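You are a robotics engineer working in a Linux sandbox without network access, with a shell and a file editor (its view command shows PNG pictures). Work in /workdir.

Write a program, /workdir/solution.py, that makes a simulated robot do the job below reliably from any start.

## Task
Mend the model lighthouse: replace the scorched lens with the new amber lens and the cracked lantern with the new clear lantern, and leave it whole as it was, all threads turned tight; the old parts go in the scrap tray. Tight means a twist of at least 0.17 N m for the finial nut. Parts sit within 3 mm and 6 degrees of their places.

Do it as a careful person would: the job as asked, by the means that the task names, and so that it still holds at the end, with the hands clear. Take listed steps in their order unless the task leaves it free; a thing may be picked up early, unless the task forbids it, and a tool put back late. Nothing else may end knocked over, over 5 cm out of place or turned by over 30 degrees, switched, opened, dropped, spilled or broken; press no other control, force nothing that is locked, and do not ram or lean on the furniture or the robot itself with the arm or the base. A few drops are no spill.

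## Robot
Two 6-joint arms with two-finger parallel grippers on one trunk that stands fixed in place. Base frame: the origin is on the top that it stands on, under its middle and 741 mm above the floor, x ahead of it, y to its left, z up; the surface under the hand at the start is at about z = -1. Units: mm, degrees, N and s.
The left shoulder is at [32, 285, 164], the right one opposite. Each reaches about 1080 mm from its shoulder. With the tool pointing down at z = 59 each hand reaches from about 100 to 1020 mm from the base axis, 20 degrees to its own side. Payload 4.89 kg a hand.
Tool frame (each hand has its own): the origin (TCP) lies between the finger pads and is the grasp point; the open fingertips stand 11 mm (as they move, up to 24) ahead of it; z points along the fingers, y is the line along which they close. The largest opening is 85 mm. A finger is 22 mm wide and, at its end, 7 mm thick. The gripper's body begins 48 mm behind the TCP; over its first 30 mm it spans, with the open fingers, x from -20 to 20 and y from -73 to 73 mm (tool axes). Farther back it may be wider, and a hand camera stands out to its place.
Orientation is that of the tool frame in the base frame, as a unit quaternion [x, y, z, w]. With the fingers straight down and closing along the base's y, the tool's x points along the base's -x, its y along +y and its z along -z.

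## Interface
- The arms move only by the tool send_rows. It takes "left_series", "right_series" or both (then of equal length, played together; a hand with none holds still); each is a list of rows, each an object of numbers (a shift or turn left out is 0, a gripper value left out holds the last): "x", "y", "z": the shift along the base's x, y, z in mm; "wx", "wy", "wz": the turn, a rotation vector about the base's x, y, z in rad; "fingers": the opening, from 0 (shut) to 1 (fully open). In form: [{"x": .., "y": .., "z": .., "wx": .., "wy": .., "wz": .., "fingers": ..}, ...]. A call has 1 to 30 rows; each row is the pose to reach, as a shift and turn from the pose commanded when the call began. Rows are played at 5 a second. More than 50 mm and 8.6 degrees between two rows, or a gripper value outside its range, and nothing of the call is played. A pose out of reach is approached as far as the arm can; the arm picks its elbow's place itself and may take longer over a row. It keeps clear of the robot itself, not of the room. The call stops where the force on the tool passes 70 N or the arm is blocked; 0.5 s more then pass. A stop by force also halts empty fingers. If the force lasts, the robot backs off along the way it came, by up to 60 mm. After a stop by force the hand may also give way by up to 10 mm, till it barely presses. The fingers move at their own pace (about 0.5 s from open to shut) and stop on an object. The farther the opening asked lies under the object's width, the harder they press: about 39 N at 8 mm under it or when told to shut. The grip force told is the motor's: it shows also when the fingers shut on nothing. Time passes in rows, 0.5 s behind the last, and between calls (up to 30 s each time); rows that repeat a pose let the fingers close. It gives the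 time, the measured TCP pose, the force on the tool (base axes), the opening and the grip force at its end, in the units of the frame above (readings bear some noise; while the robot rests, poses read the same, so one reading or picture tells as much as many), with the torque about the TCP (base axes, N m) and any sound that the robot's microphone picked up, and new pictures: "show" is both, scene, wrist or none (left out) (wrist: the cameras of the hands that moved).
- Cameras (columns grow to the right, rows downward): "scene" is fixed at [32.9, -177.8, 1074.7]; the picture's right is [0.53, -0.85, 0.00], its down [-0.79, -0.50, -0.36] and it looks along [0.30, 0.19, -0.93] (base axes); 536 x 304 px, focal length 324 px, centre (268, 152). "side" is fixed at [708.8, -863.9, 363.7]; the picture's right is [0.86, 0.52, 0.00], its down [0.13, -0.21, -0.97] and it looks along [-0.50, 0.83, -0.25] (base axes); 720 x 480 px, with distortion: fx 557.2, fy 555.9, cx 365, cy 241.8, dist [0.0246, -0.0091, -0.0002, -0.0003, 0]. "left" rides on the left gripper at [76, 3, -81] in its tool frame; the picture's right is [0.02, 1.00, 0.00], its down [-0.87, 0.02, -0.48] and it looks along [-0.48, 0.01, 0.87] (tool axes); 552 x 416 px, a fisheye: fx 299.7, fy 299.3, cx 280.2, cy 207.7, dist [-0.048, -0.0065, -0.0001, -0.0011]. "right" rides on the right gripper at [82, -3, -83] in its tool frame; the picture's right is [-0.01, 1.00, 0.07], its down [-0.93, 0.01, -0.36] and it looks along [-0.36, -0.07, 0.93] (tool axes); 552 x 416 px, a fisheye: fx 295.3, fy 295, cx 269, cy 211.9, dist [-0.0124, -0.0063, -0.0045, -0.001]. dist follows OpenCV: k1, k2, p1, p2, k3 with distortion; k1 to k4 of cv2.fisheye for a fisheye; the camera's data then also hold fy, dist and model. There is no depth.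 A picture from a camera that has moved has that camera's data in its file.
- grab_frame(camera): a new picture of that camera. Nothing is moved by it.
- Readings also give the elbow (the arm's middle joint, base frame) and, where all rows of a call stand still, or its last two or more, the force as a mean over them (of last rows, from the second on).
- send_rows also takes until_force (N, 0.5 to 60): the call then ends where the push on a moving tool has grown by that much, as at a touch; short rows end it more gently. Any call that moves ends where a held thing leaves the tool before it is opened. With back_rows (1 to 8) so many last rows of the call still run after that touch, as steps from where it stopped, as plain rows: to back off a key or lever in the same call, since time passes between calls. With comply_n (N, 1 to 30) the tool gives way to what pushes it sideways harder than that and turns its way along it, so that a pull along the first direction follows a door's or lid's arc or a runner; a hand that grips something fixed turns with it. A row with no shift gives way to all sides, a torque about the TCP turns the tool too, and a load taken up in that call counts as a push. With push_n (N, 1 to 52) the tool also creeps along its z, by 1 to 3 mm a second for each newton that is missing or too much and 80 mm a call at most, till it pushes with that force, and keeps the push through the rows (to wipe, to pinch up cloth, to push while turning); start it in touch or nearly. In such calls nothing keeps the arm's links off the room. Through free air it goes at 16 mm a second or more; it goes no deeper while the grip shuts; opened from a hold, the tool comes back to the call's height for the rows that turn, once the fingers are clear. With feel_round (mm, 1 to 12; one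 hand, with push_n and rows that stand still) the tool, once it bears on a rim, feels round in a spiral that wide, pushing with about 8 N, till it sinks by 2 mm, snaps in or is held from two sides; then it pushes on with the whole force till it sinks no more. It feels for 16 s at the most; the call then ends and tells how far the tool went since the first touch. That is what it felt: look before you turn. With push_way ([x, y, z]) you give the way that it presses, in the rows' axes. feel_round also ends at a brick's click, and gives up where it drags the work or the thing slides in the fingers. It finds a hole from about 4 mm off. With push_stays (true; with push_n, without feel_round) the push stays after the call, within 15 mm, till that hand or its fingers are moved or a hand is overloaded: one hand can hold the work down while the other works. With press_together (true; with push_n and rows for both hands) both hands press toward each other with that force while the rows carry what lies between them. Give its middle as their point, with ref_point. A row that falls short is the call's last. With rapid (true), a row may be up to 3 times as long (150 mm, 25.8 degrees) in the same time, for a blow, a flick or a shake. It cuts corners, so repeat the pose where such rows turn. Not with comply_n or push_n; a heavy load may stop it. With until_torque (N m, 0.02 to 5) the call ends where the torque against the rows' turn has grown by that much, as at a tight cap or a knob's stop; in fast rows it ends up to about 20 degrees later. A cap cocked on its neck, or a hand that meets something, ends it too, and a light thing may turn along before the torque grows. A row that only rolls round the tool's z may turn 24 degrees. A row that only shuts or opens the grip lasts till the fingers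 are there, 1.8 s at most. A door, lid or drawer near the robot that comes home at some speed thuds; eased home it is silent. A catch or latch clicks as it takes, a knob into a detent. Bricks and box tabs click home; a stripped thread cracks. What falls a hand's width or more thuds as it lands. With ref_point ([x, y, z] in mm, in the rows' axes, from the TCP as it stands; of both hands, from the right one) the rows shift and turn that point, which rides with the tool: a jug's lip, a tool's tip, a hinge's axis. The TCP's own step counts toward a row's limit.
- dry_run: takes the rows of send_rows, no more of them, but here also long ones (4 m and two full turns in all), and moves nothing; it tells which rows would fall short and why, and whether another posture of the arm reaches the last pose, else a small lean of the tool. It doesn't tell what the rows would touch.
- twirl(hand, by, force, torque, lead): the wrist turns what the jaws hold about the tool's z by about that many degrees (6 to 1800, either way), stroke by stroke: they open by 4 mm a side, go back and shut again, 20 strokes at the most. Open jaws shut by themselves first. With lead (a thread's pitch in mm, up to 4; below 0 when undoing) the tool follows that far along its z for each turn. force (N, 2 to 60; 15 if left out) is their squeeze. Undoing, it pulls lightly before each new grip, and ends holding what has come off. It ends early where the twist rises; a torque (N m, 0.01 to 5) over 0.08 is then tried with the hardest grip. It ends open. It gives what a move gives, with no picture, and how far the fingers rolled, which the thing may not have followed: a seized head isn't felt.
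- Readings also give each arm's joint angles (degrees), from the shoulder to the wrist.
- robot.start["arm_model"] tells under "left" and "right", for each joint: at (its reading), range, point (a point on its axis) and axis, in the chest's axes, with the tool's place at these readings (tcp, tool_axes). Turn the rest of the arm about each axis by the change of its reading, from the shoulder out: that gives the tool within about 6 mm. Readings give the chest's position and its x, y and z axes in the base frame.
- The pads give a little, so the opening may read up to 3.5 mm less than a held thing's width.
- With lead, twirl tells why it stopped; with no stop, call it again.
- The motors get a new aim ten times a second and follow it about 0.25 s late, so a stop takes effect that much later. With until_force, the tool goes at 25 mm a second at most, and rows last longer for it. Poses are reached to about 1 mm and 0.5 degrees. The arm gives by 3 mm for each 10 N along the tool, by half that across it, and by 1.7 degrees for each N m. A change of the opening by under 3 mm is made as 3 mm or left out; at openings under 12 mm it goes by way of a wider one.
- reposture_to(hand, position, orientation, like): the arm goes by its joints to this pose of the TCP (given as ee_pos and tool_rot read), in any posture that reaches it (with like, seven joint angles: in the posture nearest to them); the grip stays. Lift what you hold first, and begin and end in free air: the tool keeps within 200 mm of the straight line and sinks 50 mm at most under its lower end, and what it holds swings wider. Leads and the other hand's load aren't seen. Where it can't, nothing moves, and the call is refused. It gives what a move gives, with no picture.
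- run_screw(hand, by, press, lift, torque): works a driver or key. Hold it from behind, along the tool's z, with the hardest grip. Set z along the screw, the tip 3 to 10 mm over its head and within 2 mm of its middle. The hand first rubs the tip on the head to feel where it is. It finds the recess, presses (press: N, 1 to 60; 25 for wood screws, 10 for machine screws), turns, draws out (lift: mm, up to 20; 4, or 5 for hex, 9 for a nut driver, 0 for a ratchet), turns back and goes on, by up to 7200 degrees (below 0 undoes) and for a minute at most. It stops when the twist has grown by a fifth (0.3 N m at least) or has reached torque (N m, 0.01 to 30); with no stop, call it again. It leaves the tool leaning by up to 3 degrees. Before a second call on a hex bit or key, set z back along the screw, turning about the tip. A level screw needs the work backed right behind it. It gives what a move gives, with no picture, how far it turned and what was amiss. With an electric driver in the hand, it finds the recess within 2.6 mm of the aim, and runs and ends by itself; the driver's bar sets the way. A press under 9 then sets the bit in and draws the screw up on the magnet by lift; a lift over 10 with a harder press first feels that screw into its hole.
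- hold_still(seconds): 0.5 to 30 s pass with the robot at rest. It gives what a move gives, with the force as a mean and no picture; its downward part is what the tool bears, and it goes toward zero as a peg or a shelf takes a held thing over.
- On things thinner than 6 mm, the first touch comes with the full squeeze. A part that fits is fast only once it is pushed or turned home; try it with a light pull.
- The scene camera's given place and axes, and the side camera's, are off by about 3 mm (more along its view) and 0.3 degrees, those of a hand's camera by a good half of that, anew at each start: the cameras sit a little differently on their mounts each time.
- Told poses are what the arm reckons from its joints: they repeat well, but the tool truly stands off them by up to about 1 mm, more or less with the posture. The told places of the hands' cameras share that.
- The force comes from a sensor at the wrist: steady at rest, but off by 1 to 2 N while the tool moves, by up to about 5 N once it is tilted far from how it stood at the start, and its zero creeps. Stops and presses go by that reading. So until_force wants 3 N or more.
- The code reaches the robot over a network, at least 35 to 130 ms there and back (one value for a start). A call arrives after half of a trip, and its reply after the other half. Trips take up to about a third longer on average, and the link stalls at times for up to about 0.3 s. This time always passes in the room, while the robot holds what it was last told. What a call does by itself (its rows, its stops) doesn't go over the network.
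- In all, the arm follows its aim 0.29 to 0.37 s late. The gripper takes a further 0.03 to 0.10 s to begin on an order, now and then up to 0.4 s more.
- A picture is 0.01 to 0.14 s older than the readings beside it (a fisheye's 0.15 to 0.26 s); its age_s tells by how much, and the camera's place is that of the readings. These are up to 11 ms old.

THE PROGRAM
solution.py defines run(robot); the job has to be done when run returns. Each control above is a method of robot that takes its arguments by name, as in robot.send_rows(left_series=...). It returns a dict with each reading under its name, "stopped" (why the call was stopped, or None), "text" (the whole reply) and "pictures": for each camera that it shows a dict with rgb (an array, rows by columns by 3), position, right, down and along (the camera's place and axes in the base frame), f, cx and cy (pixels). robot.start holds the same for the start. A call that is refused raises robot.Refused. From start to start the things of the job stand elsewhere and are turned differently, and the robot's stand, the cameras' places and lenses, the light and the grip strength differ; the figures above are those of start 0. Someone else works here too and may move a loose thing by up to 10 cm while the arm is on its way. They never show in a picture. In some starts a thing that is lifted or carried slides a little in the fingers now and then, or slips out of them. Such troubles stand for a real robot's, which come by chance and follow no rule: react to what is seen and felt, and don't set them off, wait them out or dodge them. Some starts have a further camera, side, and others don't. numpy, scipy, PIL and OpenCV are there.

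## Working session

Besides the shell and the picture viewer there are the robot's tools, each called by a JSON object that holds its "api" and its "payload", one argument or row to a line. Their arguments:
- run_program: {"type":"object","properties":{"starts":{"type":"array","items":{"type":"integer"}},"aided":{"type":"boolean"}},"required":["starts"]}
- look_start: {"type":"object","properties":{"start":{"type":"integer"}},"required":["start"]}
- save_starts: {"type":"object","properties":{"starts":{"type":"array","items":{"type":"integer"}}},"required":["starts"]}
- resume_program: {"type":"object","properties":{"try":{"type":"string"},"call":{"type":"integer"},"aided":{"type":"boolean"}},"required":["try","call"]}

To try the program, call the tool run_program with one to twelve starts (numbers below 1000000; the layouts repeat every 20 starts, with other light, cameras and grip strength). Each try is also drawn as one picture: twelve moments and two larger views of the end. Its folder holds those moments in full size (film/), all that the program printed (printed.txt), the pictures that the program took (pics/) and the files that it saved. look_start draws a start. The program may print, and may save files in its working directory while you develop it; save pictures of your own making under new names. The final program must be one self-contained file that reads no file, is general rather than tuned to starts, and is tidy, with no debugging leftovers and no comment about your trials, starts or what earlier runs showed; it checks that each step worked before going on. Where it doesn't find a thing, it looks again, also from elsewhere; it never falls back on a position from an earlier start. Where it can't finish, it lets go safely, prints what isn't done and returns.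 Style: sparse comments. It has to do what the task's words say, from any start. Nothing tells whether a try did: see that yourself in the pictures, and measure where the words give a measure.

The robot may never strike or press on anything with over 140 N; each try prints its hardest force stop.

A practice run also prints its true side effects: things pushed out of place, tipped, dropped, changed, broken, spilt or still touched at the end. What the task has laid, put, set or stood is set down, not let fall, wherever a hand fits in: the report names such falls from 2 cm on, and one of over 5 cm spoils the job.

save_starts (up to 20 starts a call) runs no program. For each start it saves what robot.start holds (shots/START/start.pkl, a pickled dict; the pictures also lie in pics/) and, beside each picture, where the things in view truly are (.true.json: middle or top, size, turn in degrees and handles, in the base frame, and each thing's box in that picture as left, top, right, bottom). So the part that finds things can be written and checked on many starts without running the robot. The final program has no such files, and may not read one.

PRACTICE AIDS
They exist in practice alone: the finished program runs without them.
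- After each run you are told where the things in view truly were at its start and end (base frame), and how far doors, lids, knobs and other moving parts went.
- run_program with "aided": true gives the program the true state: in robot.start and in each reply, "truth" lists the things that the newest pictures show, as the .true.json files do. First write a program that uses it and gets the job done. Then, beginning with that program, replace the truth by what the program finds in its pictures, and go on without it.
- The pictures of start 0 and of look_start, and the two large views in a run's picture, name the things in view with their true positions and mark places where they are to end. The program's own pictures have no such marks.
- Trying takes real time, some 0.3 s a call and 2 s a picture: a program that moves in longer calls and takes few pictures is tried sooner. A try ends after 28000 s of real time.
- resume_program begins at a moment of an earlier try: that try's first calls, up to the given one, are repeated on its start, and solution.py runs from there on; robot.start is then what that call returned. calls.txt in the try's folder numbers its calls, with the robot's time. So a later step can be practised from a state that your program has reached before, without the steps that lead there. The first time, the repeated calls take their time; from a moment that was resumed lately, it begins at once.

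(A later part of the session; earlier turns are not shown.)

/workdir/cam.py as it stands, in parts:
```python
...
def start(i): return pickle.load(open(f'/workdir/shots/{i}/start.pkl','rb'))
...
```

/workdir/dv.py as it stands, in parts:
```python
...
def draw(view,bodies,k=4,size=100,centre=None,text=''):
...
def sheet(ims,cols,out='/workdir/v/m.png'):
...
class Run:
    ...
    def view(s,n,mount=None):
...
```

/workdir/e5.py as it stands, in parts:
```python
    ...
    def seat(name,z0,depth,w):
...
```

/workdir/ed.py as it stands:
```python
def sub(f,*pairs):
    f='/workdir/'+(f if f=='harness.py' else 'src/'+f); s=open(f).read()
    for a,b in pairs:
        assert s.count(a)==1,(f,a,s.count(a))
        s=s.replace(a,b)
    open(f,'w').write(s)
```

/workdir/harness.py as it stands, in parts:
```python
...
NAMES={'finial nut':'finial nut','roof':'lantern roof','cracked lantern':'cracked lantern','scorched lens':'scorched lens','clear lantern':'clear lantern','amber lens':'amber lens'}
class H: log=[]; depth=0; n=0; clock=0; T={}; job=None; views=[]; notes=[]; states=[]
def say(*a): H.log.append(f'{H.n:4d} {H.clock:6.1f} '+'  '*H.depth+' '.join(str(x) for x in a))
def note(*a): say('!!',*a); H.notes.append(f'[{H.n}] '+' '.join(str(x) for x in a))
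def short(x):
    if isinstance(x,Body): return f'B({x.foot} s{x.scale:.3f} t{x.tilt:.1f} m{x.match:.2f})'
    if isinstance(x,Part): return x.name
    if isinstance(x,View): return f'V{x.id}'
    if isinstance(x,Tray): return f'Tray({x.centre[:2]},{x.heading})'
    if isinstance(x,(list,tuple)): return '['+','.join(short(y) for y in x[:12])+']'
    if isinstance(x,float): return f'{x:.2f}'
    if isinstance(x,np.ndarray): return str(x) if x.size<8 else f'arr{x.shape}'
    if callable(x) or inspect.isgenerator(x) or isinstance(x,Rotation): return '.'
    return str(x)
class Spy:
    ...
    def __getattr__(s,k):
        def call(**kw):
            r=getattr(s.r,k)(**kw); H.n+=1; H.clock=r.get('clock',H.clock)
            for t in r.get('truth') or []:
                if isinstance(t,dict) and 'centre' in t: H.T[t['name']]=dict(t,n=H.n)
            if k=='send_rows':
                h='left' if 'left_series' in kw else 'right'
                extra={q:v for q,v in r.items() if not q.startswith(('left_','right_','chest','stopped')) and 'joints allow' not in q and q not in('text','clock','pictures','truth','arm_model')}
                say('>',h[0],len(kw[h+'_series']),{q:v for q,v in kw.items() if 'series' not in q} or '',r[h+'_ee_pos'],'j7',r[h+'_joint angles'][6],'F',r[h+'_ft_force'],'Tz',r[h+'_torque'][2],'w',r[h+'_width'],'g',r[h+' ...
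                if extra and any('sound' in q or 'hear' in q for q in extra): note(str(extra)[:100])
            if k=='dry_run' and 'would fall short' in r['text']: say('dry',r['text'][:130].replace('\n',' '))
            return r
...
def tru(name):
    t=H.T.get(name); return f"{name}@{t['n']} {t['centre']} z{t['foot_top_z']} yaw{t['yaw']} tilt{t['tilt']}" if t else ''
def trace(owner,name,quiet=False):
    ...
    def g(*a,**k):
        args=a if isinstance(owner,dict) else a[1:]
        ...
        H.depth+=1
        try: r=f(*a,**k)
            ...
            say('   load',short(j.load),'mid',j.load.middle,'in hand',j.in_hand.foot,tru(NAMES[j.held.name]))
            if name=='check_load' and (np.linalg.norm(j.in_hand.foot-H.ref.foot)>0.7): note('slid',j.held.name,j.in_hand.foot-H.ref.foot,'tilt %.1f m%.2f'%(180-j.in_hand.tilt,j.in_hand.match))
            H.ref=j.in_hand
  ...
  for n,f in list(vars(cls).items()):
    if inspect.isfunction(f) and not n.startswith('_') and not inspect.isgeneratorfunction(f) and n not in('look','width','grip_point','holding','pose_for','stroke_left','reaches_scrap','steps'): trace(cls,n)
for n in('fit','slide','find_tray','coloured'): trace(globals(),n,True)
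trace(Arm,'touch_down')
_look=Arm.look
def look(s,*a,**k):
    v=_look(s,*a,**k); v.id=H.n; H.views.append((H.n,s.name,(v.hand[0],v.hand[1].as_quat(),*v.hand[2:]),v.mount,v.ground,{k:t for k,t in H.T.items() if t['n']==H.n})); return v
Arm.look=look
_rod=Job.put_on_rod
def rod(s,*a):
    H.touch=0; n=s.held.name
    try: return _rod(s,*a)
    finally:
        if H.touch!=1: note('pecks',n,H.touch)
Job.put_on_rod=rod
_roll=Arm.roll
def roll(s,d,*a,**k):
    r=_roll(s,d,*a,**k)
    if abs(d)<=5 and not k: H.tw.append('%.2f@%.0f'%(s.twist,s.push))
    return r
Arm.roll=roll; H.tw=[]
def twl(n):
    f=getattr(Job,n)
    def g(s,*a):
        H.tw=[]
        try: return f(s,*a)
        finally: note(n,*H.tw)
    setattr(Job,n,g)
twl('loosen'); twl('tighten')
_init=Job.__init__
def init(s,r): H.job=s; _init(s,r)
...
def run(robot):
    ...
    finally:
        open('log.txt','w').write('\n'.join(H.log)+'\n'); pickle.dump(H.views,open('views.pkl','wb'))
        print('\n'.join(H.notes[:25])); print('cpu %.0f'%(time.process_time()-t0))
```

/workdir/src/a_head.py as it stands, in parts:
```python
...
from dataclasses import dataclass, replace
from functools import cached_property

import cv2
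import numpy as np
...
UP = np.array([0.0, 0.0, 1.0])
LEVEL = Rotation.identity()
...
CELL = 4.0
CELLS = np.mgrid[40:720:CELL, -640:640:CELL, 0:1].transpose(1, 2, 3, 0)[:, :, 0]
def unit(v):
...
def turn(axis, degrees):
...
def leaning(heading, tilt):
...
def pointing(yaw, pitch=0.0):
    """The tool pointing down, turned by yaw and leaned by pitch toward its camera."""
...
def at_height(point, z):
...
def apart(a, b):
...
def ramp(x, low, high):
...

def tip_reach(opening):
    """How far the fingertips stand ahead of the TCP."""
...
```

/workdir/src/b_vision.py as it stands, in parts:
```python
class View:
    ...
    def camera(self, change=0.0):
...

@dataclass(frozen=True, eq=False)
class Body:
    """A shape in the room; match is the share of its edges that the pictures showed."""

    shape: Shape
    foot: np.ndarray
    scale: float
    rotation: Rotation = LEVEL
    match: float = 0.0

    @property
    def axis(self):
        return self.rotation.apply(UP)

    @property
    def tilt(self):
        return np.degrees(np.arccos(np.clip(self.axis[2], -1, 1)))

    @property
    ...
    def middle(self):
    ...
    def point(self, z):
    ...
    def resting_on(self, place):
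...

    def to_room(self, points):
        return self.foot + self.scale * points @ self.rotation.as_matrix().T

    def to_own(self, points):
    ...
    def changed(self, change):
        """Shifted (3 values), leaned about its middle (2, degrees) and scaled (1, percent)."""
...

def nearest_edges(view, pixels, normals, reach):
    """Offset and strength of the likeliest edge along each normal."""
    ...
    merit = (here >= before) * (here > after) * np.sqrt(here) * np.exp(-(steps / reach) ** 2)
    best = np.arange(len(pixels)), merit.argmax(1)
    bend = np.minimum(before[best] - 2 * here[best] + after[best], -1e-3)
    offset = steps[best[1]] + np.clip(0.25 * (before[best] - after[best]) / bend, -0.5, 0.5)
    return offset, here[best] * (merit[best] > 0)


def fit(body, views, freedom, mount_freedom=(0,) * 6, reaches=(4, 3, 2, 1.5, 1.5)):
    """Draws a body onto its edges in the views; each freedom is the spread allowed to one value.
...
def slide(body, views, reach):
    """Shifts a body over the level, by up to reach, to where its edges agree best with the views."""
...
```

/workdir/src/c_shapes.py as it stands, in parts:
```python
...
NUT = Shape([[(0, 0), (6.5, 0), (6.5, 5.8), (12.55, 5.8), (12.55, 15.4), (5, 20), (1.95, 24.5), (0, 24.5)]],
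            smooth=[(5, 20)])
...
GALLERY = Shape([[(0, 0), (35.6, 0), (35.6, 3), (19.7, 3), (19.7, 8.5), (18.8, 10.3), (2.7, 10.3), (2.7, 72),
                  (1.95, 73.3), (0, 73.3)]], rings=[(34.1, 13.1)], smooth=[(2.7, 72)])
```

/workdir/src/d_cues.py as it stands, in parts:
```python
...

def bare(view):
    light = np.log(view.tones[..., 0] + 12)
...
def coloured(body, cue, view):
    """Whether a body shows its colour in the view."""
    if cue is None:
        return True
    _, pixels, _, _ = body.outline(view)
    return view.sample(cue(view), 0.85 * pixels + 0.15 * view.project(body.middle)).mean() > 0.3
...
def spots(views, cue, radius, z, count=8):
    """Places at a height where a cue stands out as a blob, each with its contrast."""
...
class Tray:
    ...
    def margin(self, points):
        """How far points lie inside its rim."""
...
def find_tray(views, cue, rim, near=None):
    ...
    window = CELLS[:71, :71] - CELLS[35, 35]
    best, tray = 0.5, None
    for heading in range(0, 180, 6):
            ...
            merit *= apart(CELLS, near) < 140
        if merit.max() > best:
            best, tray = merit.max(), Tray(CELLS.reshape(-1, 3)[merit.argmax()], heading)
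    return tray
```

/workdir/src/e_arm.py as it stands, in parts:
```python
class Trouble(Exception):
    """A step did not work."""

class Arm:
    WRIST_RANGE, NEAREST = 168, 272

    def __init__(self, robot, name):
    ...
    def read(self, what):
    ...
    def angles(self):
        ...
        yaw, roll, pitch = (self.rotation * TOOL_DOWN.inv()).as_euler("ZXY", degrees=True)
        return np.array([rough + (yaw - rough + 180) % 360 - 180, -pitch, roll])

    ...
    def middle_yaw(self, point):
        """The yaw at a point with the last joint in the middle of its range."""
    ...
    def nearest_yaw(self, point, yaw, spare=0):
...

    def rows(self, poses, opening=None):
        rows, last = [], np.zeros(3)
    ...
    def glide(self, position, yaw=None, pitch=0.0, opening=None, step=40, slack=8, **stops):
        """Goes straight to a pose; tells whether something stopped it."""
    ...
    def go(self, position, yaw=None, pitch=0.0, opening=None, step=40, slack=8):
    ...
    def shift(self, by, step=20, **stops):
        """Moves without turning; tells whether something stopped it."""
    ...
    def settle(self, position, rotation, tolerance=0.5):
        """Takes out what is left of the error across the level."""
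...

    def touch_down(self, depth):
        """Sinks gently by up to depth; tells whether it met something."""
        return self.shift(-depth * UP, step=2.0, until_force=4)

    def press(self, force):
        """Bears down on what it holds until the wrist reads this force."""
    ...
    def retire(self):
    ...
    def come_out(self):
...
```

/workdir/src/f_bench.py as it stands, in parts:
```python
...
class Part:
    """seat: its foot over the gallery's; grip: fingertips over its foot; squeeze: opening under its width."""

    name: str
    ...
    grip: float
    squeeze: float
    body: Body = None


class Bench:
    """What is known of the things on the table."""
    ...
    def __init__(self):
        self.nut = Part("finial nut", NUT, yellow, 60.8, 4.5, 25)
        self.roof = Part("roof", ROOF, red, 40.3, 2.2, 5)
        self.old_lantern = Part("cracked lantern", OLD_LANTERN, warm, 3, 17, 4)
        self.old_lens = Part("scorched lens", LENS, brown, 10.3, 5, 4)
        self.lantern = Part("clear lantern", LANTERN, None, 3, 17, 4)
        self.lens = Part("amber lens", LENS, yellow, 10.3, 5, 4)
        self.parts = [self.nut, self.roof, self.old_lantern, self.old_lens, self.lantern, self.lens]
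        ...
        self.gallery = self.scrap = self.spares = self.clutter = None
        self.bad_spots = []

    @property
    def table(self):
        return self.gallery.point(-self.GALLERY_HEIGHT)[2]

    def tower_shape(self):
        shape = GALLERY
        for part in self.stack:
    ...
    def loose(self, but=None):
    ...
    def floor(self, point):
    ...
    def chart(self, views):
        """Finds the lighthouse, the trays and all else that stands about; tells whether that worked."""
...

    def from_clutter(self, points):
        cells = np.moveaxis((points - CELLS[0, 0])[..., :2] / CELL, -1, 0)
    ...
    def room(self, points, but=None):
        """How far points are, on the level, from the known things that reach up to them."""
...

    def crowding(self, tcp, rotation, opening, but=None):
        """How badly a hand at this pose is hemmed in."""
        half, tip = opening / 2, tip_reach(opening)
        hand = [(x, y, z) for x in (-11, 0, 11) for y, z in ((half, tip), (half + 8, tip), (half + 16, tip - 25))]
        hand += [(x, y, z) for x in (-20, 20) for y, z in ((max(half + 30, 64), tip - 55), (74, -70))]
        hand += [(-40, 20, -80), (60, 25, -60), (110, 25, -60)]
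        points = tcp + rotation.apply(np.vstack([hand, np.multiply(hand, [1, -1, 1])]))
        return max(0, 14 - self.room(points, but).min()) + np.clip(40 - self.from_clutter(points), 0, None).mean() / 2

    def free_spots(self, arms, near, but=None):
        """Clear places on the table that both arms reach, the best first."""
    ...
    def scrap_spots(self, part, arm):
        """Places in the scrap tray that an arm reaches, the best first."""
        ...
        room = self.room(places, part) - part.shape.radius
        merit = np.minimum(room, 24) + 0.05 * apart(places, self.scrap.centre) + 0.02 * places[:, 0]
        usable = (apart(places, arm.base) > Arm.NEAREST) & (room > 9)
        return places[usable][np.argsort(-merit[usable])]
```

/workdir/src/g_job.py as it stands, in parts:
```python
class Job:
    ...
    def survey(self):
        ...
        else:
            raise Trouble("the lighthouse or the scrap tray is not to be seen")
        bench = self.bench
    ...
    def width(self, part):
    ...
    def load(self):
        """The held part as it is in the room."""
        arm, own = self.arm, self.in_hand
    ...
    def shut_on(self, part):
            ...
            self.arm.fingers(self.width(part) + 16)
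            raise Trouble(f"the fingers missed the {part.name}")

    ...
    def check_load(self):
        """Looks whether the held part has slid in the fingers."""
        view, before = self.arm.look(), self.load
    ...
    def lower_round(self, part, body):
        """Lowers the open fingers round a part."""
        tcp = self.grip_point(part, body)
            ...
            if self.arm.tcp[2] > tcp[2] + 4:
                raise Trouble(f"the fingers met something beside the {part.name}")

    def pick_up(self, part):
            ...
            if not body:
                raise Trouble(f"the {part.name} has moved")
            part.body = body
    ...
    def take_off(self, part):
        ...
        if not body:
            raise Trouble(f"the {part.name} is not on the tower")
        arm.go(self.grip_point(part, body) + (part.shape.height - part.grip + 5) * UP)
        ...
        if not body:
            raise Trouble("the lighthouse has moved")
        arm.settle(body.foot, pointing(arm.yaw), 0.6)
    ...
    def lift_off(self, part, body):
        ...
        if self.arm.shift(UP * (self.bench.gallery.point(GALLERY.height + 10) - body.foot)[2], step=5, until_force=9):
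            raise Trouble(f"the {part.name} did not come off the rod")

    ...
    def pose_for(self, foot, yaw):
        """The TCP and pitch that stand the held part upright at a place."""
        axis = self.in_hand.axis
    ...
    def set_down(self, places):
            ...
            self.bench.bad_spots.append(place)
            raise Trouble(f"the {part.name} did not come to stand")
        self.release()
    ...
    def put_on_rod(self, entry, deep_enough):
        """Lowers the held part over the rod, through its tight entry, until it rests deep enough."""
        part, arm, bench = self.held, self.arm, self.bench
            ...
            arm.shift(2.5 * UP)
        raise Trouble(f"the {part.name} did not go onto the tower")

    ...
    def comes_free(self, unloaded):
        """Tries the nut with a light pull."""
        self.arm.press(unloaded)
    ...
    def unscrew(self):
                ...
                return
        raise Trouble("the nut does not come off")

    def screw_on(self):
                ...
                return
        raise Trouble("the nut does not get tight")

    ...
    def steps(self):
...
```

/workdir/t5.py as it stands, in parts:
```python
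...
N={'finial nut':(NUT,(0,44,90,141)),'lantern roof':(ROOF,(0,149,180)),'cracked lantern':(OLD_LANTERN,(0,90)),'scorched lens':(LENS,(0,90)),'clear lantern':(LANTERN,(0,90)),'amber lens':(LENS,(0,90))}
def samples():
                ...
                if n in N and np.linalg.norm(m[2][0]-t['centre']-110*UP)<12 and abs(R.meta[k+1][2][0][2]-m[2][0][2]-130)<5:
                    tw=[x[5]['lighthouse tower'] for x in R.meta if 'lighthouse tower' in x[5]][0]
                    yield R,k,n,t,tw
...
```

View /workdir/v/m.png

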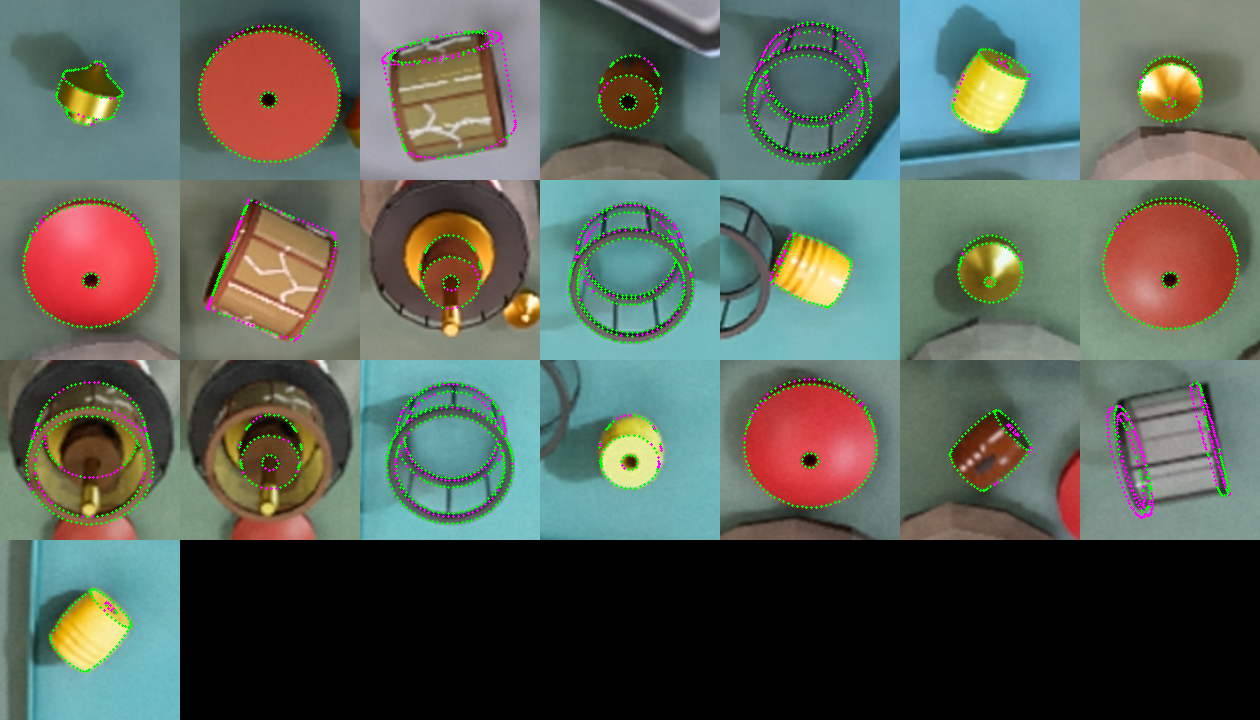

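```bash
cd /workdir && cat > t6.py <<'E'
from t5 import *
ims=[]
for R,k,n,t,tw in samples():
    if t['tilt']!=90: continue
    print(R.dir[-2:],n,[m[5][n]['centre'][:2] for m in R.meta[k-3:k+6] if n in m[5]])
    if 'lantern' not in n: continue
    vs=[R.view(R.ids[k])]; shape,rests=N[n]; sc=tw['size'][2]/168
    b=Body(shape,np.zeros(3),sc,leaning(0,t['tilt'])); z=t['centre'][2]+1.5-(b.middle[2]-b.bottom)
    place=at_height(np.add(t['centre'],[5,-6,0]),z)
    c=sorted([slide(Body(shape,place,sc,leaning(h,90)).resting_on(place),vs,18) for h in range(0,180,10)],key=lambda b:-b.match)[:3]
    best=max((fit(b,vs,(3,3,1.5,6,2,0.3))[0] for b in c),key=lambda b:b.match); print('   ',c[0].match,best.match,best.middle-t['centre'])
    ims.append(draw(vs[0],[best],k=4,size=100))
sheet(ims,3)
E
python3 t6.py
```

```text
45 finial nut [[204.0, -122.0], [204.0, -122.0], [204.0, -122.0], [204.0, -122.0], [204.0, -122.0], [204.0, -122.0], [204.0, -122.0], [204.0, -122.0], [202.0, -117.0]]
45 cracked lantern [[399.0, -206.0], [399.0, -206.0], [399.0, -206.0], [399.0, -206.0], [399.0, -206.0], [399.0, -206.0], [399.0, -206.0], [399.0, -206.0], [399.0, -206.0]]
    0.6334208253499064 0.8331736326217651 [-1.38 -0.98  1.94]
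45 amber lens [[357.0, 290.0], [357.0, 290.0], [357.0, 290.0], [357.0, 290.0], [357.0, 290.0]]
47 cracked lantern [[269.0, -65.0], [269.0, -65.0], [269.0, -65.0], [269.0, -65.0], [269.0, -65.0], [269.0, -65.0], [269.0, -65.0], [269.0, -65.0], [269.0, -65.0]]
    0.5260824416748181 0.7716572284698486 [-1.56 -0.38  1.17]
47 amber lens [[279.0, 303.0], [279.0, 303.0], [279.0, 303.0], [279.0, 303.0], [279.0, 303.0]]
56 scorched lens [[322.0, -121.0], [322.0, -121.0], [322.0, -121.0], [322.0, -121.0], [322.0, -121.0], [322.0, -121.0], [322.0, -121.0], [322.0, -121.0], [322.0, -121.0]]
56 clear lantern [[167.0, -102.0], [167.0, -102.0], [167.0, -102.0], [167.0, -102.0], [167.0, -102.0], [167.0, -102.0], [167.0, -102.0], [167.0, -102.0], [167.0, -102.0]]
    0.44381767106816433 0.8055540919303894 [-0.44 -1.01  0.87]
56 amber lens [[280.0, 149.0], [280.0, 149.0], [280.0, 149.0], [280.0, 149.0], [280.0, 149.0]]
```

View /workdir/v/m.png

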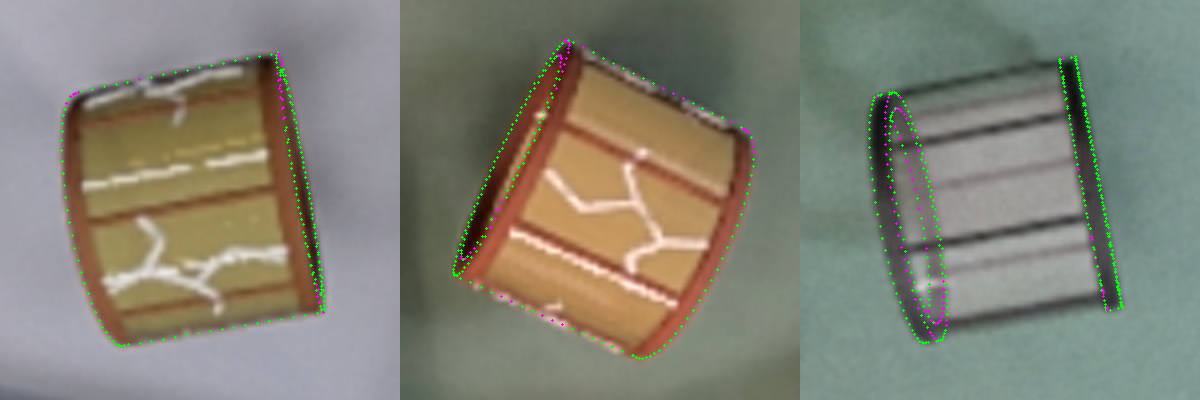

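```bash
cd /workdir && python3 - <<'E'
from ed import sub
sub('d_cues.py',('''def bare(view):''','''def wiry(view):
    lines = cv2.morphologyEx(np.log(view.tones[..., 0] + 12), cv2.MORPH_BLACKHAT, np.ones((5, 5), np.uint8))
    return cv2.dilate(ramp(lines, 0.04, 0.12), np.ones((5, 5), np.uint8))


def bare(view):'''),('''    if cue is None:
        return True
''','''    if cue is wiry:
        return True
'''))
sub('f_bench.py',('''    """seat: its foot over the gallery's; grip: fingertips over its foot; squeeze: opening under its width."""
''','''    """seat: its foot over the gallery's; grip and waist: the fingertips and its widest place over its foot;
    rests: the tilts at which it can lie."""
'''),('''    squeeze: float
    body: Body = None
''','''    waist: float
    rests: tuple
    body: Body = None

    @property
    def reversible(self):
        return max(self.rests) == 90
'''),
('60.8, 4.5, 25)','60.8, 4.5, 10.6, (0, 44, 90, 141))'),('40.3, 2.2, 5)','40.3, 2.2, 4.2, (0, 149, 180))'),
('warm, 3, 17, 4)','warm, 3, 17, 18.5, (0, 90))'),('brown, 10.3, 5, 4)','brown, 10.3, 5, 12.8, (0, 90))'),
('None, 3, 17, 4)','wiry, 3, 17, 18.5, (0, 90))'),('yellow, 10.3, 5, 4)','yellow, 10.3, 5, 12.8, (0, 90))'),
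('''    def from_clutter(self, points):''','''    def poses(self, part, place):
        """The ways in which a part can lie at a place, tilt by tilt."""
        headings = np.arange(18) * (10 if part.reversible else 20)
        return [[Body(part.shape, place, self.gallery.scale, leaning(heading, tilt)).resting_on(place)
                 for heading in (headings if tilt % 180 else [0])] for tilt in part.rests]

    def sightings(self, part, view):
        """Where a part seems to lie in a view from afar."""
        found = []
        for place, _ in spots([view], part.cue, part.shape.radius, self.table + part.shape.height / 2, 40):
            if self.from_clutter(place[None])[0] < 20 or self.behind_tower(place, view):
                continue
            if all(apart(place, other.middle) > other.shape.radius for other in self.loose(part)):
                found.append(best(slide(pose, [view], 16) for pose in sum(self.poses(part, self.floor(place)), [])))
        return [body for body in found if body.match > 0.2]

    def behind_tower(self, place, view):
        ray = np.linspace(place, view.camera()[0], 60)
        return (apart(ray, self.gallery.foot)[ray[:, 2] < self.table + 170] < 30).any()

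    def from_clutter(self, points):'''))
sub('b_vision.py',('''def nearest_edges(''','''def best(bodies):
    return max(bodies, key=lambda body: body.match)


def nearest_edges('''),('''    best = np.arange(len(pixels)), merit.argmax(1)
    bend = np.minimum(before[best] - 2 * here[best] + after[best], -1e-3)
    offset = steps[best[1]] + np.clip(0.25 * (before[best] - after[best]) / bend, -0.5, 0.5)
    return offset, here[best] * (merit[best] > 0)''','''    peak = np.arange(len(pixels)), merit.argmax(1)
    bend = np.minimum(before[peak] - 2 * here[peak] + after[peak], -1e-3)
    offset = steps[peak[1]] + np.clip(0.25 * (before[peak] - after[peak]) / bend, -0.5, 0.5)
    return offset, here[peak] * (merit[peak] > 0)'''))
sub('d_cues.py',('    best, tray = 0.5, None','    record, tray = 0.5, None'),('''        if merit.max() > best:
            best, tray =''','''        if merit.max() > record:
            record, tray ='''))
E
cat > t7.py <<'E'
from t5 import *
B={}
for R,k,n,t,tw in samples():
    if R.dir not in B:
        b=B[R.dir]=Bench(); b.chart([R.view(i,R.meta[-1][3]) for i in R.ids[:3]])
    b=B[R.dir]; part=[p for p in b.parts if n.endswith(p.name)][0]; out=[]; t0=time.time()
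    for j in (3,2,1):
        v=R.view(R.ids[k-j])
        def what(s):
            d=[(apart(s.middle,x['centre']),m) for m,x in v.T.items() if m in N]; d=min(d)
            return '*' if d[0]<9 and d[1]==n else d[1][:3] if d[0]<20 else '?'
        out.append(' '.join(f'{what(s)}{s.tilt:.0f}:{s.match:.2f}' for s in sorted(b.sightings(part,v),key=lambda s:-s.match)[:4]))
    print(R.dir[-2:],n,t['tilt'],'z',t['centre'][2],' | '.join(out),'%.1fs'%(time.time()-t0))
E
python3 t7.py
```

```text
45 finial nut 90 z 4.0 amb44:0.51 *44:0.46 ?90:0.25 ?141:0.24 | amb0:0.62 *44:0.49 ?90:0.32 | amb0:0.75 *0:0.51 0.8s
45 lantern roof 180 z 2.0 *149:0.78 | *180:0.76 | *180:0.74 0.3s
45 cracked lantern 90 z 19.0 *90:0.56 lan0:0.48 amb90:0.30 ?90:0.20 | *90:0.64 lan0:0.45 amb90:0.34 | *90:0.67 lan0:0.44 amb0:0.34 0.5s
45 scorched lens 0 z 4.0 *0:0.54 lan90:0.32 lan90:0.32 lan90:0.31 | *0:0.59 lan90:0.32 lan90:0.32 lan90:0.31 | lan90:0.28 fin90:0.26 0.4s
45 clear lantern 0 z 10.0 cra0:0.39 fin90:0.31 ?90:0.31 ?90:0.28 | cra90:0.43 *0:0.30 fin90:0.24 amb90:0.24 | cra90:0.57 *0:0.34 amb0:0.31 fin90:0.29 1.8s
45 amber lens 90 z 7.0 sco0:0.58 *90:0.55 fin90:0.50 cra90:0.46 | sco0:0.59 *90:0.58 fin0:0.42 cra90:0.40 | *90:0.61 ?90:0.50 cra90:0.45 cra90:0.45 0.7s
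47 finial nut 0 z 9.0 *44:0.57 amb44:0.51 | amb44:0.60 | amb0:0.74 *44:0.59 0.5s
47 lantern roof 0 z 7.0  | *180:0.77 | *149:0.73 0.2s
47 cracked lantern 90 z 21.0 *90:0.46 fin90:0.27 amb0:0.26 | *90:0.53 lan0:0.51 amb0:0.22 | lan0:0.58 *90:0.51 fin90:0.30 amb0:0.27 0.5s
47 scorched lens 0 z 111.0 lan90:0.36 | fin90:0.43 cra90:0.39 lan0:0.39 lan90:0.36 | fin0:0.49 lan90:0.40 lan90:0.34 lan90:0.32 0.4s
47 clear lantern 0 z 20.0 *0:0.47 cra0:0.31 ?90:0.29 fin90:0.21 | *0:0.48 cra0:0.45 ?90:0.34 ?90:0.24 | *0:0.53 ?90:0.44 cra90:0.37 ?90:0.31 1.5s
47 amber lens 90 z 13.0 *90:0.40 cra90:0.38 fin90:0.36 ?90:0.31 | fin90:0.44 *0:0.44 cra90:0.40 cra90:0.33 | *90:0.60 fin0:0.51 cra90:0.40 cra90:0.27 0.5s
53 finial nut 0 z 10.0 *44:0.51 amb44:0.47 | amb141:0.58 *0:0.45 | amb0:0.74 *0:0.57 0.6s
53 lantern roof 0 z 8.0 *0:0.74 | *0:0.72 | *0:0.76 0.3s
53 cracked lantern 0 z 107.0 lan0:0.42 amb90:0.40 fin90:0.24 | lan0:0.46 amb90:0.31 fin90:0.30 | lan0:0.45 amb0:0.28 fin0:0.24 0.4s
53 scorched lens 0 z 108.0 lan0:0.39 lan90:0.28 | lan90:0.38 lan90:0.33 lan90:0.29 | lan90:0.31 lan90:0.27 0.4s
53 clear lantern 0 z 20.0 lan0:0.37 *0:0.37 ?90:0.32 ?90:0.30 | lan0:0.45 *0:0.43 ?90:0.35 fin0:0.27 | *0:0.45 lan0:0.44 amb0:0.28 fin0:0.25 1.6s
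53 amber lens 0 z 14.0 *0:0.52 fin0:0.37 | *0:0.64 fin90:0.43 | *0:0.67 fin0:0.42 0.3s
56 lantern roof 0 z 2.0 *0:0.78 | *0:0.77 | *0:0.79 0.2s
56 scorched lens 90 z 4.0 *90:0.50 cra90:0.37 lan0:0.36 lan90:0.34 | *90:0.49 lan90:0.36 lan90:0.34 lan90:0.33 | ?90:0.41 *90:0.36 lan90:0.29 lan90:0.29 0.4s
56 clear lantern 90 z 15.0 ?90:0.41 *0:0.30 ?90:0.29 cra90:0.25 | *90:0.44 cra90:0.31 ?90:0.30 ?90:0.22 | *90:0.40 amb0:0.34 ?90:0.29 ?90:0.24 1.3s
56 amber lens 90 z 8.0 sco90:0.47 *90:0.46 cra90:0.40 cra90:0.38 | *90:0.54 sco90:0.48 cra90:0.43 ?0:0.33 | *90:0.60 cra90:0.43 sco90:0.38 ?90:0.35 0.6s
```

```bash
cd /workdir && python3 - <<'E'
from ed import sub
sub('f_bench.py',('''    def sightings(self, part, view):''','''    def refit(self, body, views):
        return fit(body, views, (3, 3, 1, *((6, 2) if 10 < body.tilt < 170 else (0, 0)), 0.3))[0]

    def likeliest(self, part, place, view):
        """The pose of a part near a place that agrees best with a close view."""
        found = [sorted((slide(pose, [view], 18) for pose in poses), key=lambda body: -body.match)[:3]
                 for poses in self.poses(part, place)]
        return best(self.refit(body, [view]) for body in sum(found, []))

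    def sightings(self, part, view):'''))
E
cat > t8.py <<'E'
from t5 import *
B={}
def bench(R):
    if R.dir not in B:
        b=B[R.dir]=Bench(); b.chart([R.view(i,[m[3] for m in R.meta if m[1]=='right'][-1]) for i in R.ids[:3]])
        tw=[x[5]['lighthouse tower'] for x in R.meta if 'lighthouse tower' in x[5]][0]; s=tw['size'][2]/168
        b.gallery=replace(b.gallery,scale=s,foot=at_height(b.gallery.foot,tw['foot_top_z'][0]+2+93*s))
    return B[R.dir]
for R,k,n,t,tw in samples():
    if t['centre'][2]>60: continue
    b=bench(R); v=R.view(R.ids[k]); out=[]
    for p in b.parts:
        f=b.likeliest(p,b.floor(np.add(t['centre'],[4,-5,0])),v)
        out.append(f"{'*' if n.endswith(p.name) else ''}{p.name[:3]}{f.tilt:.0f}:{f.match:.2f}{'c' if coloured(f,p.cue,v) else ''}")
    print(R.dir[-2:],n[:9],t['tilt'],*out)
E
python3 t8.py
```

```text
45 finial nu 90 *fin91:0.91c roo149:0.17 cra90:0.21c sco0:0.35 cle89:0.10c amb0:0.35c
45 lantern r 180 fin44:0.31 *roo180:0.93c cra91:0.31c sco89:0.35c cle90:0.17c amb89:0.35
45 cracked l 90 fin44:0.57c roo0:0.44 *cra90:0.83c sco91:0.75c cle90:0.61c amb91:0.75c
45 scorched  0 fin44:0.68 roo149:0.30 cra90:0.33 *sco0:0.89c cle91:0.25c amb0:0.89
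45 clear lan 0 fin44:0.44 roo0:0.60 cra0:0.77 sco90:0.44 *cle0:0.62c amb90:0.44
45 amber len 90 fin44:0.57c roo149:0.30 cra88:0.32 sco89:0.90 cle90:0.22c *amb89:0.90c
47 finial nu 0 *fin0:0.95c roo149:0.29 cra90:0.19 sco0:0.51 cle90:0.22c amb0:0.51c
47 lantern r 0 fin44:0.32 *roo0:0.95c cra0:0.38c sco90:0.38c cle0:0.27c amb90:0.38
47 cracked l 90 fin44:0.61c roo0:0.47 *cra90:0.77c sco90:0.59c cle90:0.61c amb90:0.59c
47 clear lan 0 fin44:0.44 roo0:0.76 cra0:0.89 sco90:0.52 *cle0:0.78c amb90:0.52
47 amber len 90 fin44:0.54c roo149:0.19 cra90:0.37 sco90:0.76 cle90:0.26c *amb90:0.76c
53 finial nu 0 *fin0:0.96c roo149:0.26 cra90:0.21 sco0:0.39 cle90:0.19c amb0:0.39c
53 lantern r 0 fin141:0.30 *roo0:0.94c cra0:0.40c sco90:0.31c cle0:0.30c amb90:0.31
53 clear lan 0 fin44:0.46 roo0:0.74 cra0:0.78 sco90:0.52 *cle0:0.74c amb90:0.52
53 amber len 0 fin0:0.48c roo149:0.29 cra90:0.25 sco0:0.82 cle90:0.24c *amb0:0.82c
56 lantern r 0 fin44:0.35 *roo0:0.95c cra0:0.41c sco89:0.34c cle0:0.29c amb89:0.34
56 scorched  90 fin141:0.48 roo149:0.25 cra90:0.22 *sco90:0.77c cle89:0.22c amb90:0.77c
56 clear lan 90 fin44:0.49 roo148:0.31 cra90:0.90 sco90:0.70 *cle90:0.79c amb90:0.70
56 amber len 90 fin44:0.57c roo149:0.24 cra90:0.34c sco90:0.89 cle91:0.32c *amb90:0.89c
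```

```bash
cd /workdir
python3 - <<'E'
import cam,numpy as np
s=cam.start(1)
for h in('right','left'):
    m=s['arm_model'][h]; print(h,{k:m[k] for k in m})
E
```

```text
right {'at': [10.7, 1.08, 0.0, 92.12, 93.2, 90.0, 10.69], 'range': [[-170.0, 170.0], [-95.0, 112.0], [0.0, 0.0], [2.0, 164.0], [-66.0, 273.0], [-170.0, 170.0], [-175.0, 175.0]], 'point': [[60.0, -420.0, 0.0], [34.4, -284.4, 0.0], [34.4, -284.4, 0.0], [66.5, -411.6, 425.0], [451.1, -339.0, 403.1], [427.6, -214.2, 403.1], [525.8, -195.6, 303.1]], 'axis': [[0.0, 0.0, 1.0], [-0.1856, 0.9826, 0.0], [0.0, 0.0, 0.0], [-0.1856, 0.9826, 0.0], [0.1856, -0.9826, 0.0], [-0.9826, -0.1856, -0.0001], [0.0, 0.0001, -1.0]], 'slides': [False, False, False, False, False, False, False], 'tcp': [525.8, -195.6, 161.1], 'tool_axes': [[-1.0, -0.0001, 0.0], [-0.0001, 1.0, 0.0001], [0.0, 0.0001, -1.0]]}
left {'at': [8.36, -1.31, 0.01, 92.33, 91.01, 90.0, 8.37], 'range': [[-170.0, 170.0], [-95.0, 112.0], [0.0, 0.0], [2.0, 164.0], [-66.0, 273.0], [-170.0, 170.0], [-175.0, 175.0]], 'point': [[60.0, 420.0, 0.0], [39.9, 283.5, 0.0], [39.9, 283.5, 0.0], [49.4, 414.5, 424.9], [437.1, 357.5, 417.9], [418.7, 231.9, 417.9], [517.6, 217.3, 317.9]], 'axis': [[0.0, 0.0, -1.0], [0.1453, 0.9894, 0.0], [0.0, 0.0, 0.0], [0.1453, 0.9894, 0.0], [-0.1453, -0.9894, 0.0], [0.9894, -0.1453, -0.0003], [0.0002, -0.0001, 1.0]], 'slides': [False, False, False, False, False, False, False], 'tcp': [517.6, 217.4, 175.9], 'tool_axes': [[-1.0, -0.0003, 0.0002], [-0.0003, 1.0, 0.0001], [-0.0002, 0.0001, -1.0]]}
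```

```bash
cd /workdir && cp -r src src_v1 && python3 - <<'E'
from ed import sub
sub('a_head.py',('''def tip_reach(''','''def wrapped(angle, period=360):
    return (angle + period / 2) % period - period / 2


def tip_reach('''),('from functools import cached_property\n','from functools import cached_property\nfrom itertools import islice\n'))
sub('b_vision.py',('''    def to_room(self, points):''','''    def moved(self, shift, rotation=LEVEL):
        return replace(self, foot=shift + rotation.apply(self.foot), rotation=rotation * self.rotation)

    def to_room(self, points):'''))
sub('e_arm.py',('rough + (yaw - rough + 180) % 360 - 180','rough + wrapped(yaw - rough)'),
('''class Arm:
    WRIST_RANGE, NEAREST = 168, 272
''','''@dataclass(frozen=True, eq=False)
class Pose:
    """A pose of the hand with the width between its fingers, and how much speaks against it."""

    tcp: np.ndarray
    yaw: float
    pitch: float
    width: float
    cost: float = 0.0

    @property
    def rotation(self):
        return pointing(self.yaw, self.pitch)


class Arm:
    WRIST_RANGE, NEAREST = 168, 272
'''),
('''    @property
    def push(self):''','''    @property
    def squeeze(self):
        return float(self.read("grip_force"))

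    @property
    def push(self):'''),
('''    def rows(self, poses, opening=None):''','''    def yaws(self, point, step=10, through=None):
        middle = self.middle_yaw(point)
        yaws = (middle if through is None else through) + np.arange(-720, 720, step)
        return yaws[np.abs(yaws - middle) < self.WRIST_RANGE - 2]

    def wrist(self, pose):
        """Points along the wrist and the end of the forearm."""
        along = pose.rotation.apply(UP)
        third = pose.tcp - 242 * along
        out, left, _ = turn(UP, self.middle_yaw(third)).as_matrix().T
        second = third - 100 * unit(np.cross(along, left))
        first = second + 127 * self.side * left
        return np.array([third + 120 * along, third + 60 * along, third, (third + second) / 2, second,
                         (second + first) / 2, first, first - 90 * out + 60 * UP])

    def rows(self, poses, opening=None):'''),
('''    def touch_down(self, depth):''','''    def let_go(self, spare=12):
        """Opens the fingers; where the pads cling and draw the tool down, shuts them and tries again."""
        width = self.opening
        for _ in range(8):
            z = self.tcp[2]
            self.fingers(width + spare)
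            if self.tcp[2] > z - 1.2:
                return
            self.fingers(width - 3)
        raise Trouble("the fingers do not come free")

    def touch_down(self, depth):'''))
sub('f_bench.py',
('''        self.bad_spots = []
''','''        self.bad_spots = []

    def is_scrap(self, part):
        return part in (self.old_lantern, self.old_lens)

    def width(self, part):
        return 2 * part.shape.radius * self.gallery.scale
'''),
('(0, 149, 180))','(0, 59, 149, 180))'),
("rests: the tilts at which it can lie.","rests: the tilts at which it lies or can be let go."),
('''        return fit(body, views, (3, 3, 1, *((6, 2) if 10 < body.tilt < 170 else (0, 0)), 0.3))[0]
''','''        """Fits a part as it lies on a flat floor or, if that is clearly better, as it leans on something."""
        flat = fit(body, views, (3, 3, 1, *((6, 2) if 1 < body.tilt < 179 else (0, 0)), 0.3))[0]
        if flat.match > 0.6:
            return flat
        propped = fit(flat, views, (4, 4, 6, 15, 15, 0), reaches=(8, 6, 4, 3, 2, 1.5, 1.5))[0]
        return propped if propped.match > flat.match + 0.15 else flat
'''),
('''        found = [sorted((slide(pose, [view], 18) for pose in poses), key=lambda body: -body.match)[:3]
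''','''        reach = part.shape.radius + 6
        found = [sorted((slide(pose, [view], reach) for pose in poses), key=lambda body: -body.match)[:3]
'''),
('''    def crowding(self, tcp, rotation, opening, but=None):
        """How badly a hand at this pose is hemmed in."""
        half, tip = opening / 2, tip_reach(opening)
''','''    def crowding(self, pose, but=None):
        """How badly an open hand at this pose is hemmed in."""
        half, tip = pose.width / 2 + 7, tip_reach(pose.width + 14)
'''),
('''        points = tcp + rotation.apply(np.vstack([hand, np.multiply(hand, [1, -1, 1])]))
        return max(0, 14 - self.room(points, but).min()) + np.clip(40 - self.from_clutter(points), 0, None).mean() / 2
''','''        points = pose.tcp + pose.rotation.apply(np.vstack([hand, np.multiply(hand, [1, -1, 1])]))
        gap = self.room(points, but).min()
        return max(0, 14 - gap, 14 - 3 * gap) + np.clip(40 - self.from_clutter(points), 0, None).mean() / 2

    def clears(self, wrist):
        """Whether an arm's wrist keeps off the table and all that stands on it."""
        heights = wrist[:, 2] - self.table
        return (heights.min() > 72 and self.room(wrist - 50 * UP).min() > 60
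                and (self.from_clutter(wrist) > 60)[heights < 200].all())
'''),
('''        merit = np.minimum(room, 24) + 0.05 * apart(places, self.scrap.centre) + 0.02 * places[:, 0]
        usable = (apart(places, arm.base) > Arm.NEAREST) & (room > 9)
        return places[usable][np.argsort(-merit[usable])]
''','''        merit = np.minimum(room, 24) + 0.05 * apart(places, self.scrap.centre) + 0.02 * places[:, 0]
        merit -= sum(50 * (apart(places, spot) < 35) for spot in self.bad_spots)
        usable = (apart(places, arm.base) > Arm.NEAREST) & (room > 9)
        return places[usable][np.argsort(-merit[usable])][:8]

    def spot_scrap_tray(self, views):
        """Finds the scrap tray again; what lies in it has gone along."""
        old, new = self.scrap, find_tray(views, grey, self.table + self.SCRAP_RIM, self.scrap.centre)
        if new and apart(new.centre, old.centre) > 15:
            for part in self.parts:
                if part.body and old.margin(part.body.middle) > 0:
                    spin = turn(UP, wrapped(new.heading - old.heading, 180))
                    part.body = part.body.moved(-old.centre).moved(new.centre, spin)
        self.scrap = new or old
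        return new is not None
'''),
('hand += [(-40, 20, -80), (60, 25, -60), (110, 25, -60)]','hand += [(-40, 0, -80), (-35, 25, -80), (60, 25, -60), (85, 0, -60), (110, 25, -60)]'))
E
rm src/g_job.py
cat > src/g_finder.py <<'E'
class Finder:
    """Gets about the table and finds things on it."""

    LOOKOUTS = [(310, -220, 0), (310, 0, 0), (310, 220, 0), (420, 150, 50), (300, 0, 120), (420, -150, -50)]

    def __init__(self, robot):
        self.arms = [Arm(robot, "right"), Arm(robot, "left")]
        self.arm = self.arms[0]
        self.bench = Bench()
        self.held = None

    @property
    def other_arm(self):
        return self.arms[self.arm is self.arms[0]]

    def look(self):
        return self.arm.look(self.held.shape.radius if self.held else 0.0)

    def travel(self, position, yaw=None, pitch=0.0, opening=None):
        """Goes to a pose, over the top of whatever stands in between."""
        arm, bench = self.arm, self.bench
        yaw = arm.nearest_yaw(position, arm.yaw if yaw is None else yaw)
        if apart(position, arm.tcp) > 30 or abs(yaw - arm.yaw) > 20:
            path = np.linspace(arm.tcp, position, 30)
            clear = 110 if apart(path, bench.gallery.foot).min() > 160 and min(pitch, arm.angles[1]) > -15 else 240
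            clear = max(clear, np.interp(bench.from_clutter(path).min(), [40, 70, 110, 130], [330, 240, 240, 0]))
            z = max(bench.table + clear, position[2])
            slack = max(8, z - bench.table - 235)
            if arm.tcp[2] < z - 5:
                arm.go(at_height(arm.tcp, z), pitch=arm.angles[1], slack=slack)
            arm.go(at_height(position, z), yaw, pitch, opening, slack=slack)
            if z < position[2] + 1:
                return
        arm.go(position, yaw, pitch, opening)

    def handiest(self, poses, part):
        """The least crowded of the poses that the arm can come down to."""
        arm, bench = self.arm, self.bench
        poses = [pose for pose in poses if abs(pose.pitch) < 20 or bench.clears(arm.wrist(pose))]
        poses.sort(key=lambda pose: pose.cost + bench.crowding(pose, part) + abs(pose.yaw - arm.yaw) / 60)
        for pose in poses[:60]:
            angles = np.linspace([arm.nearest_yaw(pose.tcp, arm.yaw), 0], [pose.yaw, pose.pitch], 4)
            above = [(at_height(pose.tcp, 250), pointing(*a)) for a in angles]
            if arm.reaches(above + [(pose.tcp - 3 * UP, pose.rotation)]):
                return pose
        raise Trouble(f"there is no room for the hand with the {part.name}")

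    def employ(self, able):
        """Brings an arm to work for which able holds, if need be the other one."""
        if not able(self.arm) and not self.held:
            self.arm.retire()
            self.arm = self.other_arm
            self.arm.come_out()
            self.arm.go([310, 0, 450], 0)
            self.look()
        if not self.arm.calibrated:
            self.calibrate()

    def lookouts(self):
        for x, y, yaw in self.LOOKOUTS:
            if self.arm.tcp[2] < 330:
                self.arm.go(at_height(self.arm.tcp, 340), slack=60)
            self.arm.go([x, -y * self.arm.side, 450], -yaw * self.arm.side, slack=60)
            yield self.look()

    def survey(self):
        self.other_arm.retire()
        bench, views = self.bench, []
        for view in self.lookouts():
            views.append(view)
            if len(views) >= 3 and bench.chart(views[-3:]):
                break
        else:
            raise Trouble("the lighthouse or the scrap tray is not to be seen")
        for part in (bench.lens, bench.lantern) if bench.spares else ():
            part.body = slide(Body(part.shape, bench.floor(bench.spares.centre), bench.gallery.scale), views[-3:], 95)

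    def spot_tower(self, views, reach):
        tower = slide(self.bench.tower, views[-1:], reach)
        if tower.match > 0.22:
            tower = fit(tower, views, (3, 3, 0.2 if self.arm.calibrated else 3, 0, 0, 0))[0]
            if tower.match > 0.42:
                self.bench.tower = tower
                return True
        return False

    def find_tower(self, height, back=0.0, opening=None):
        """Brings the tool over the tower, this far above its rod and behind it, and gives the view from there."""
        arm, bench = self.arm, self.bench
        for _ in range(4):
            top = bench.gallery.point(GALLERY.height)
            yaw = arm.nearest_yaw(top, arm.yaw, spare=15)
            self.travel(top + pointing(yaw).apply([-back, 0, -height]), yaw, opening=opening)
            view = self.look()
            if self.spot_tower([view], 14):
                if apart(bench.gallery.foot, top) < 10:
                    return view
                continue
            arm.go(at_height(arm.tcp, bench.table + 380))
            if not self.spot_tower([self.look()], 130):
                any(self.spot_tower([view], 200) for view in self.lookouts())
        raise Trouble("the lighthouse is not to be seen")

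    def calibrate(self):
        """Learns how the camera sits on the hand by looking at the tower from all round."""
        arm, bench = self.arm, self.bench
        views = [self.find_tower(100, opening=85)]
        top = bench.gallery.point(GALLERY.height + 20)
        yaw = arm.yaw
        for back, rise, pitch in ((45, 35, 0), (0, 10, -22), (0, 10, 22)):
            position = top + pointing(yaw).apply([-back, 0, -rise])
            if arm.reaches([(position, pointing(yaw, pitch))]):
                arm.go(position, yaw, pitch)
                views.append(self.look())
        arm.go(top, yaw)
        for offset in (120, 30, -60, -150):
            arm.roll(arm.yaw - arm.middle_yaw(top) - offset)
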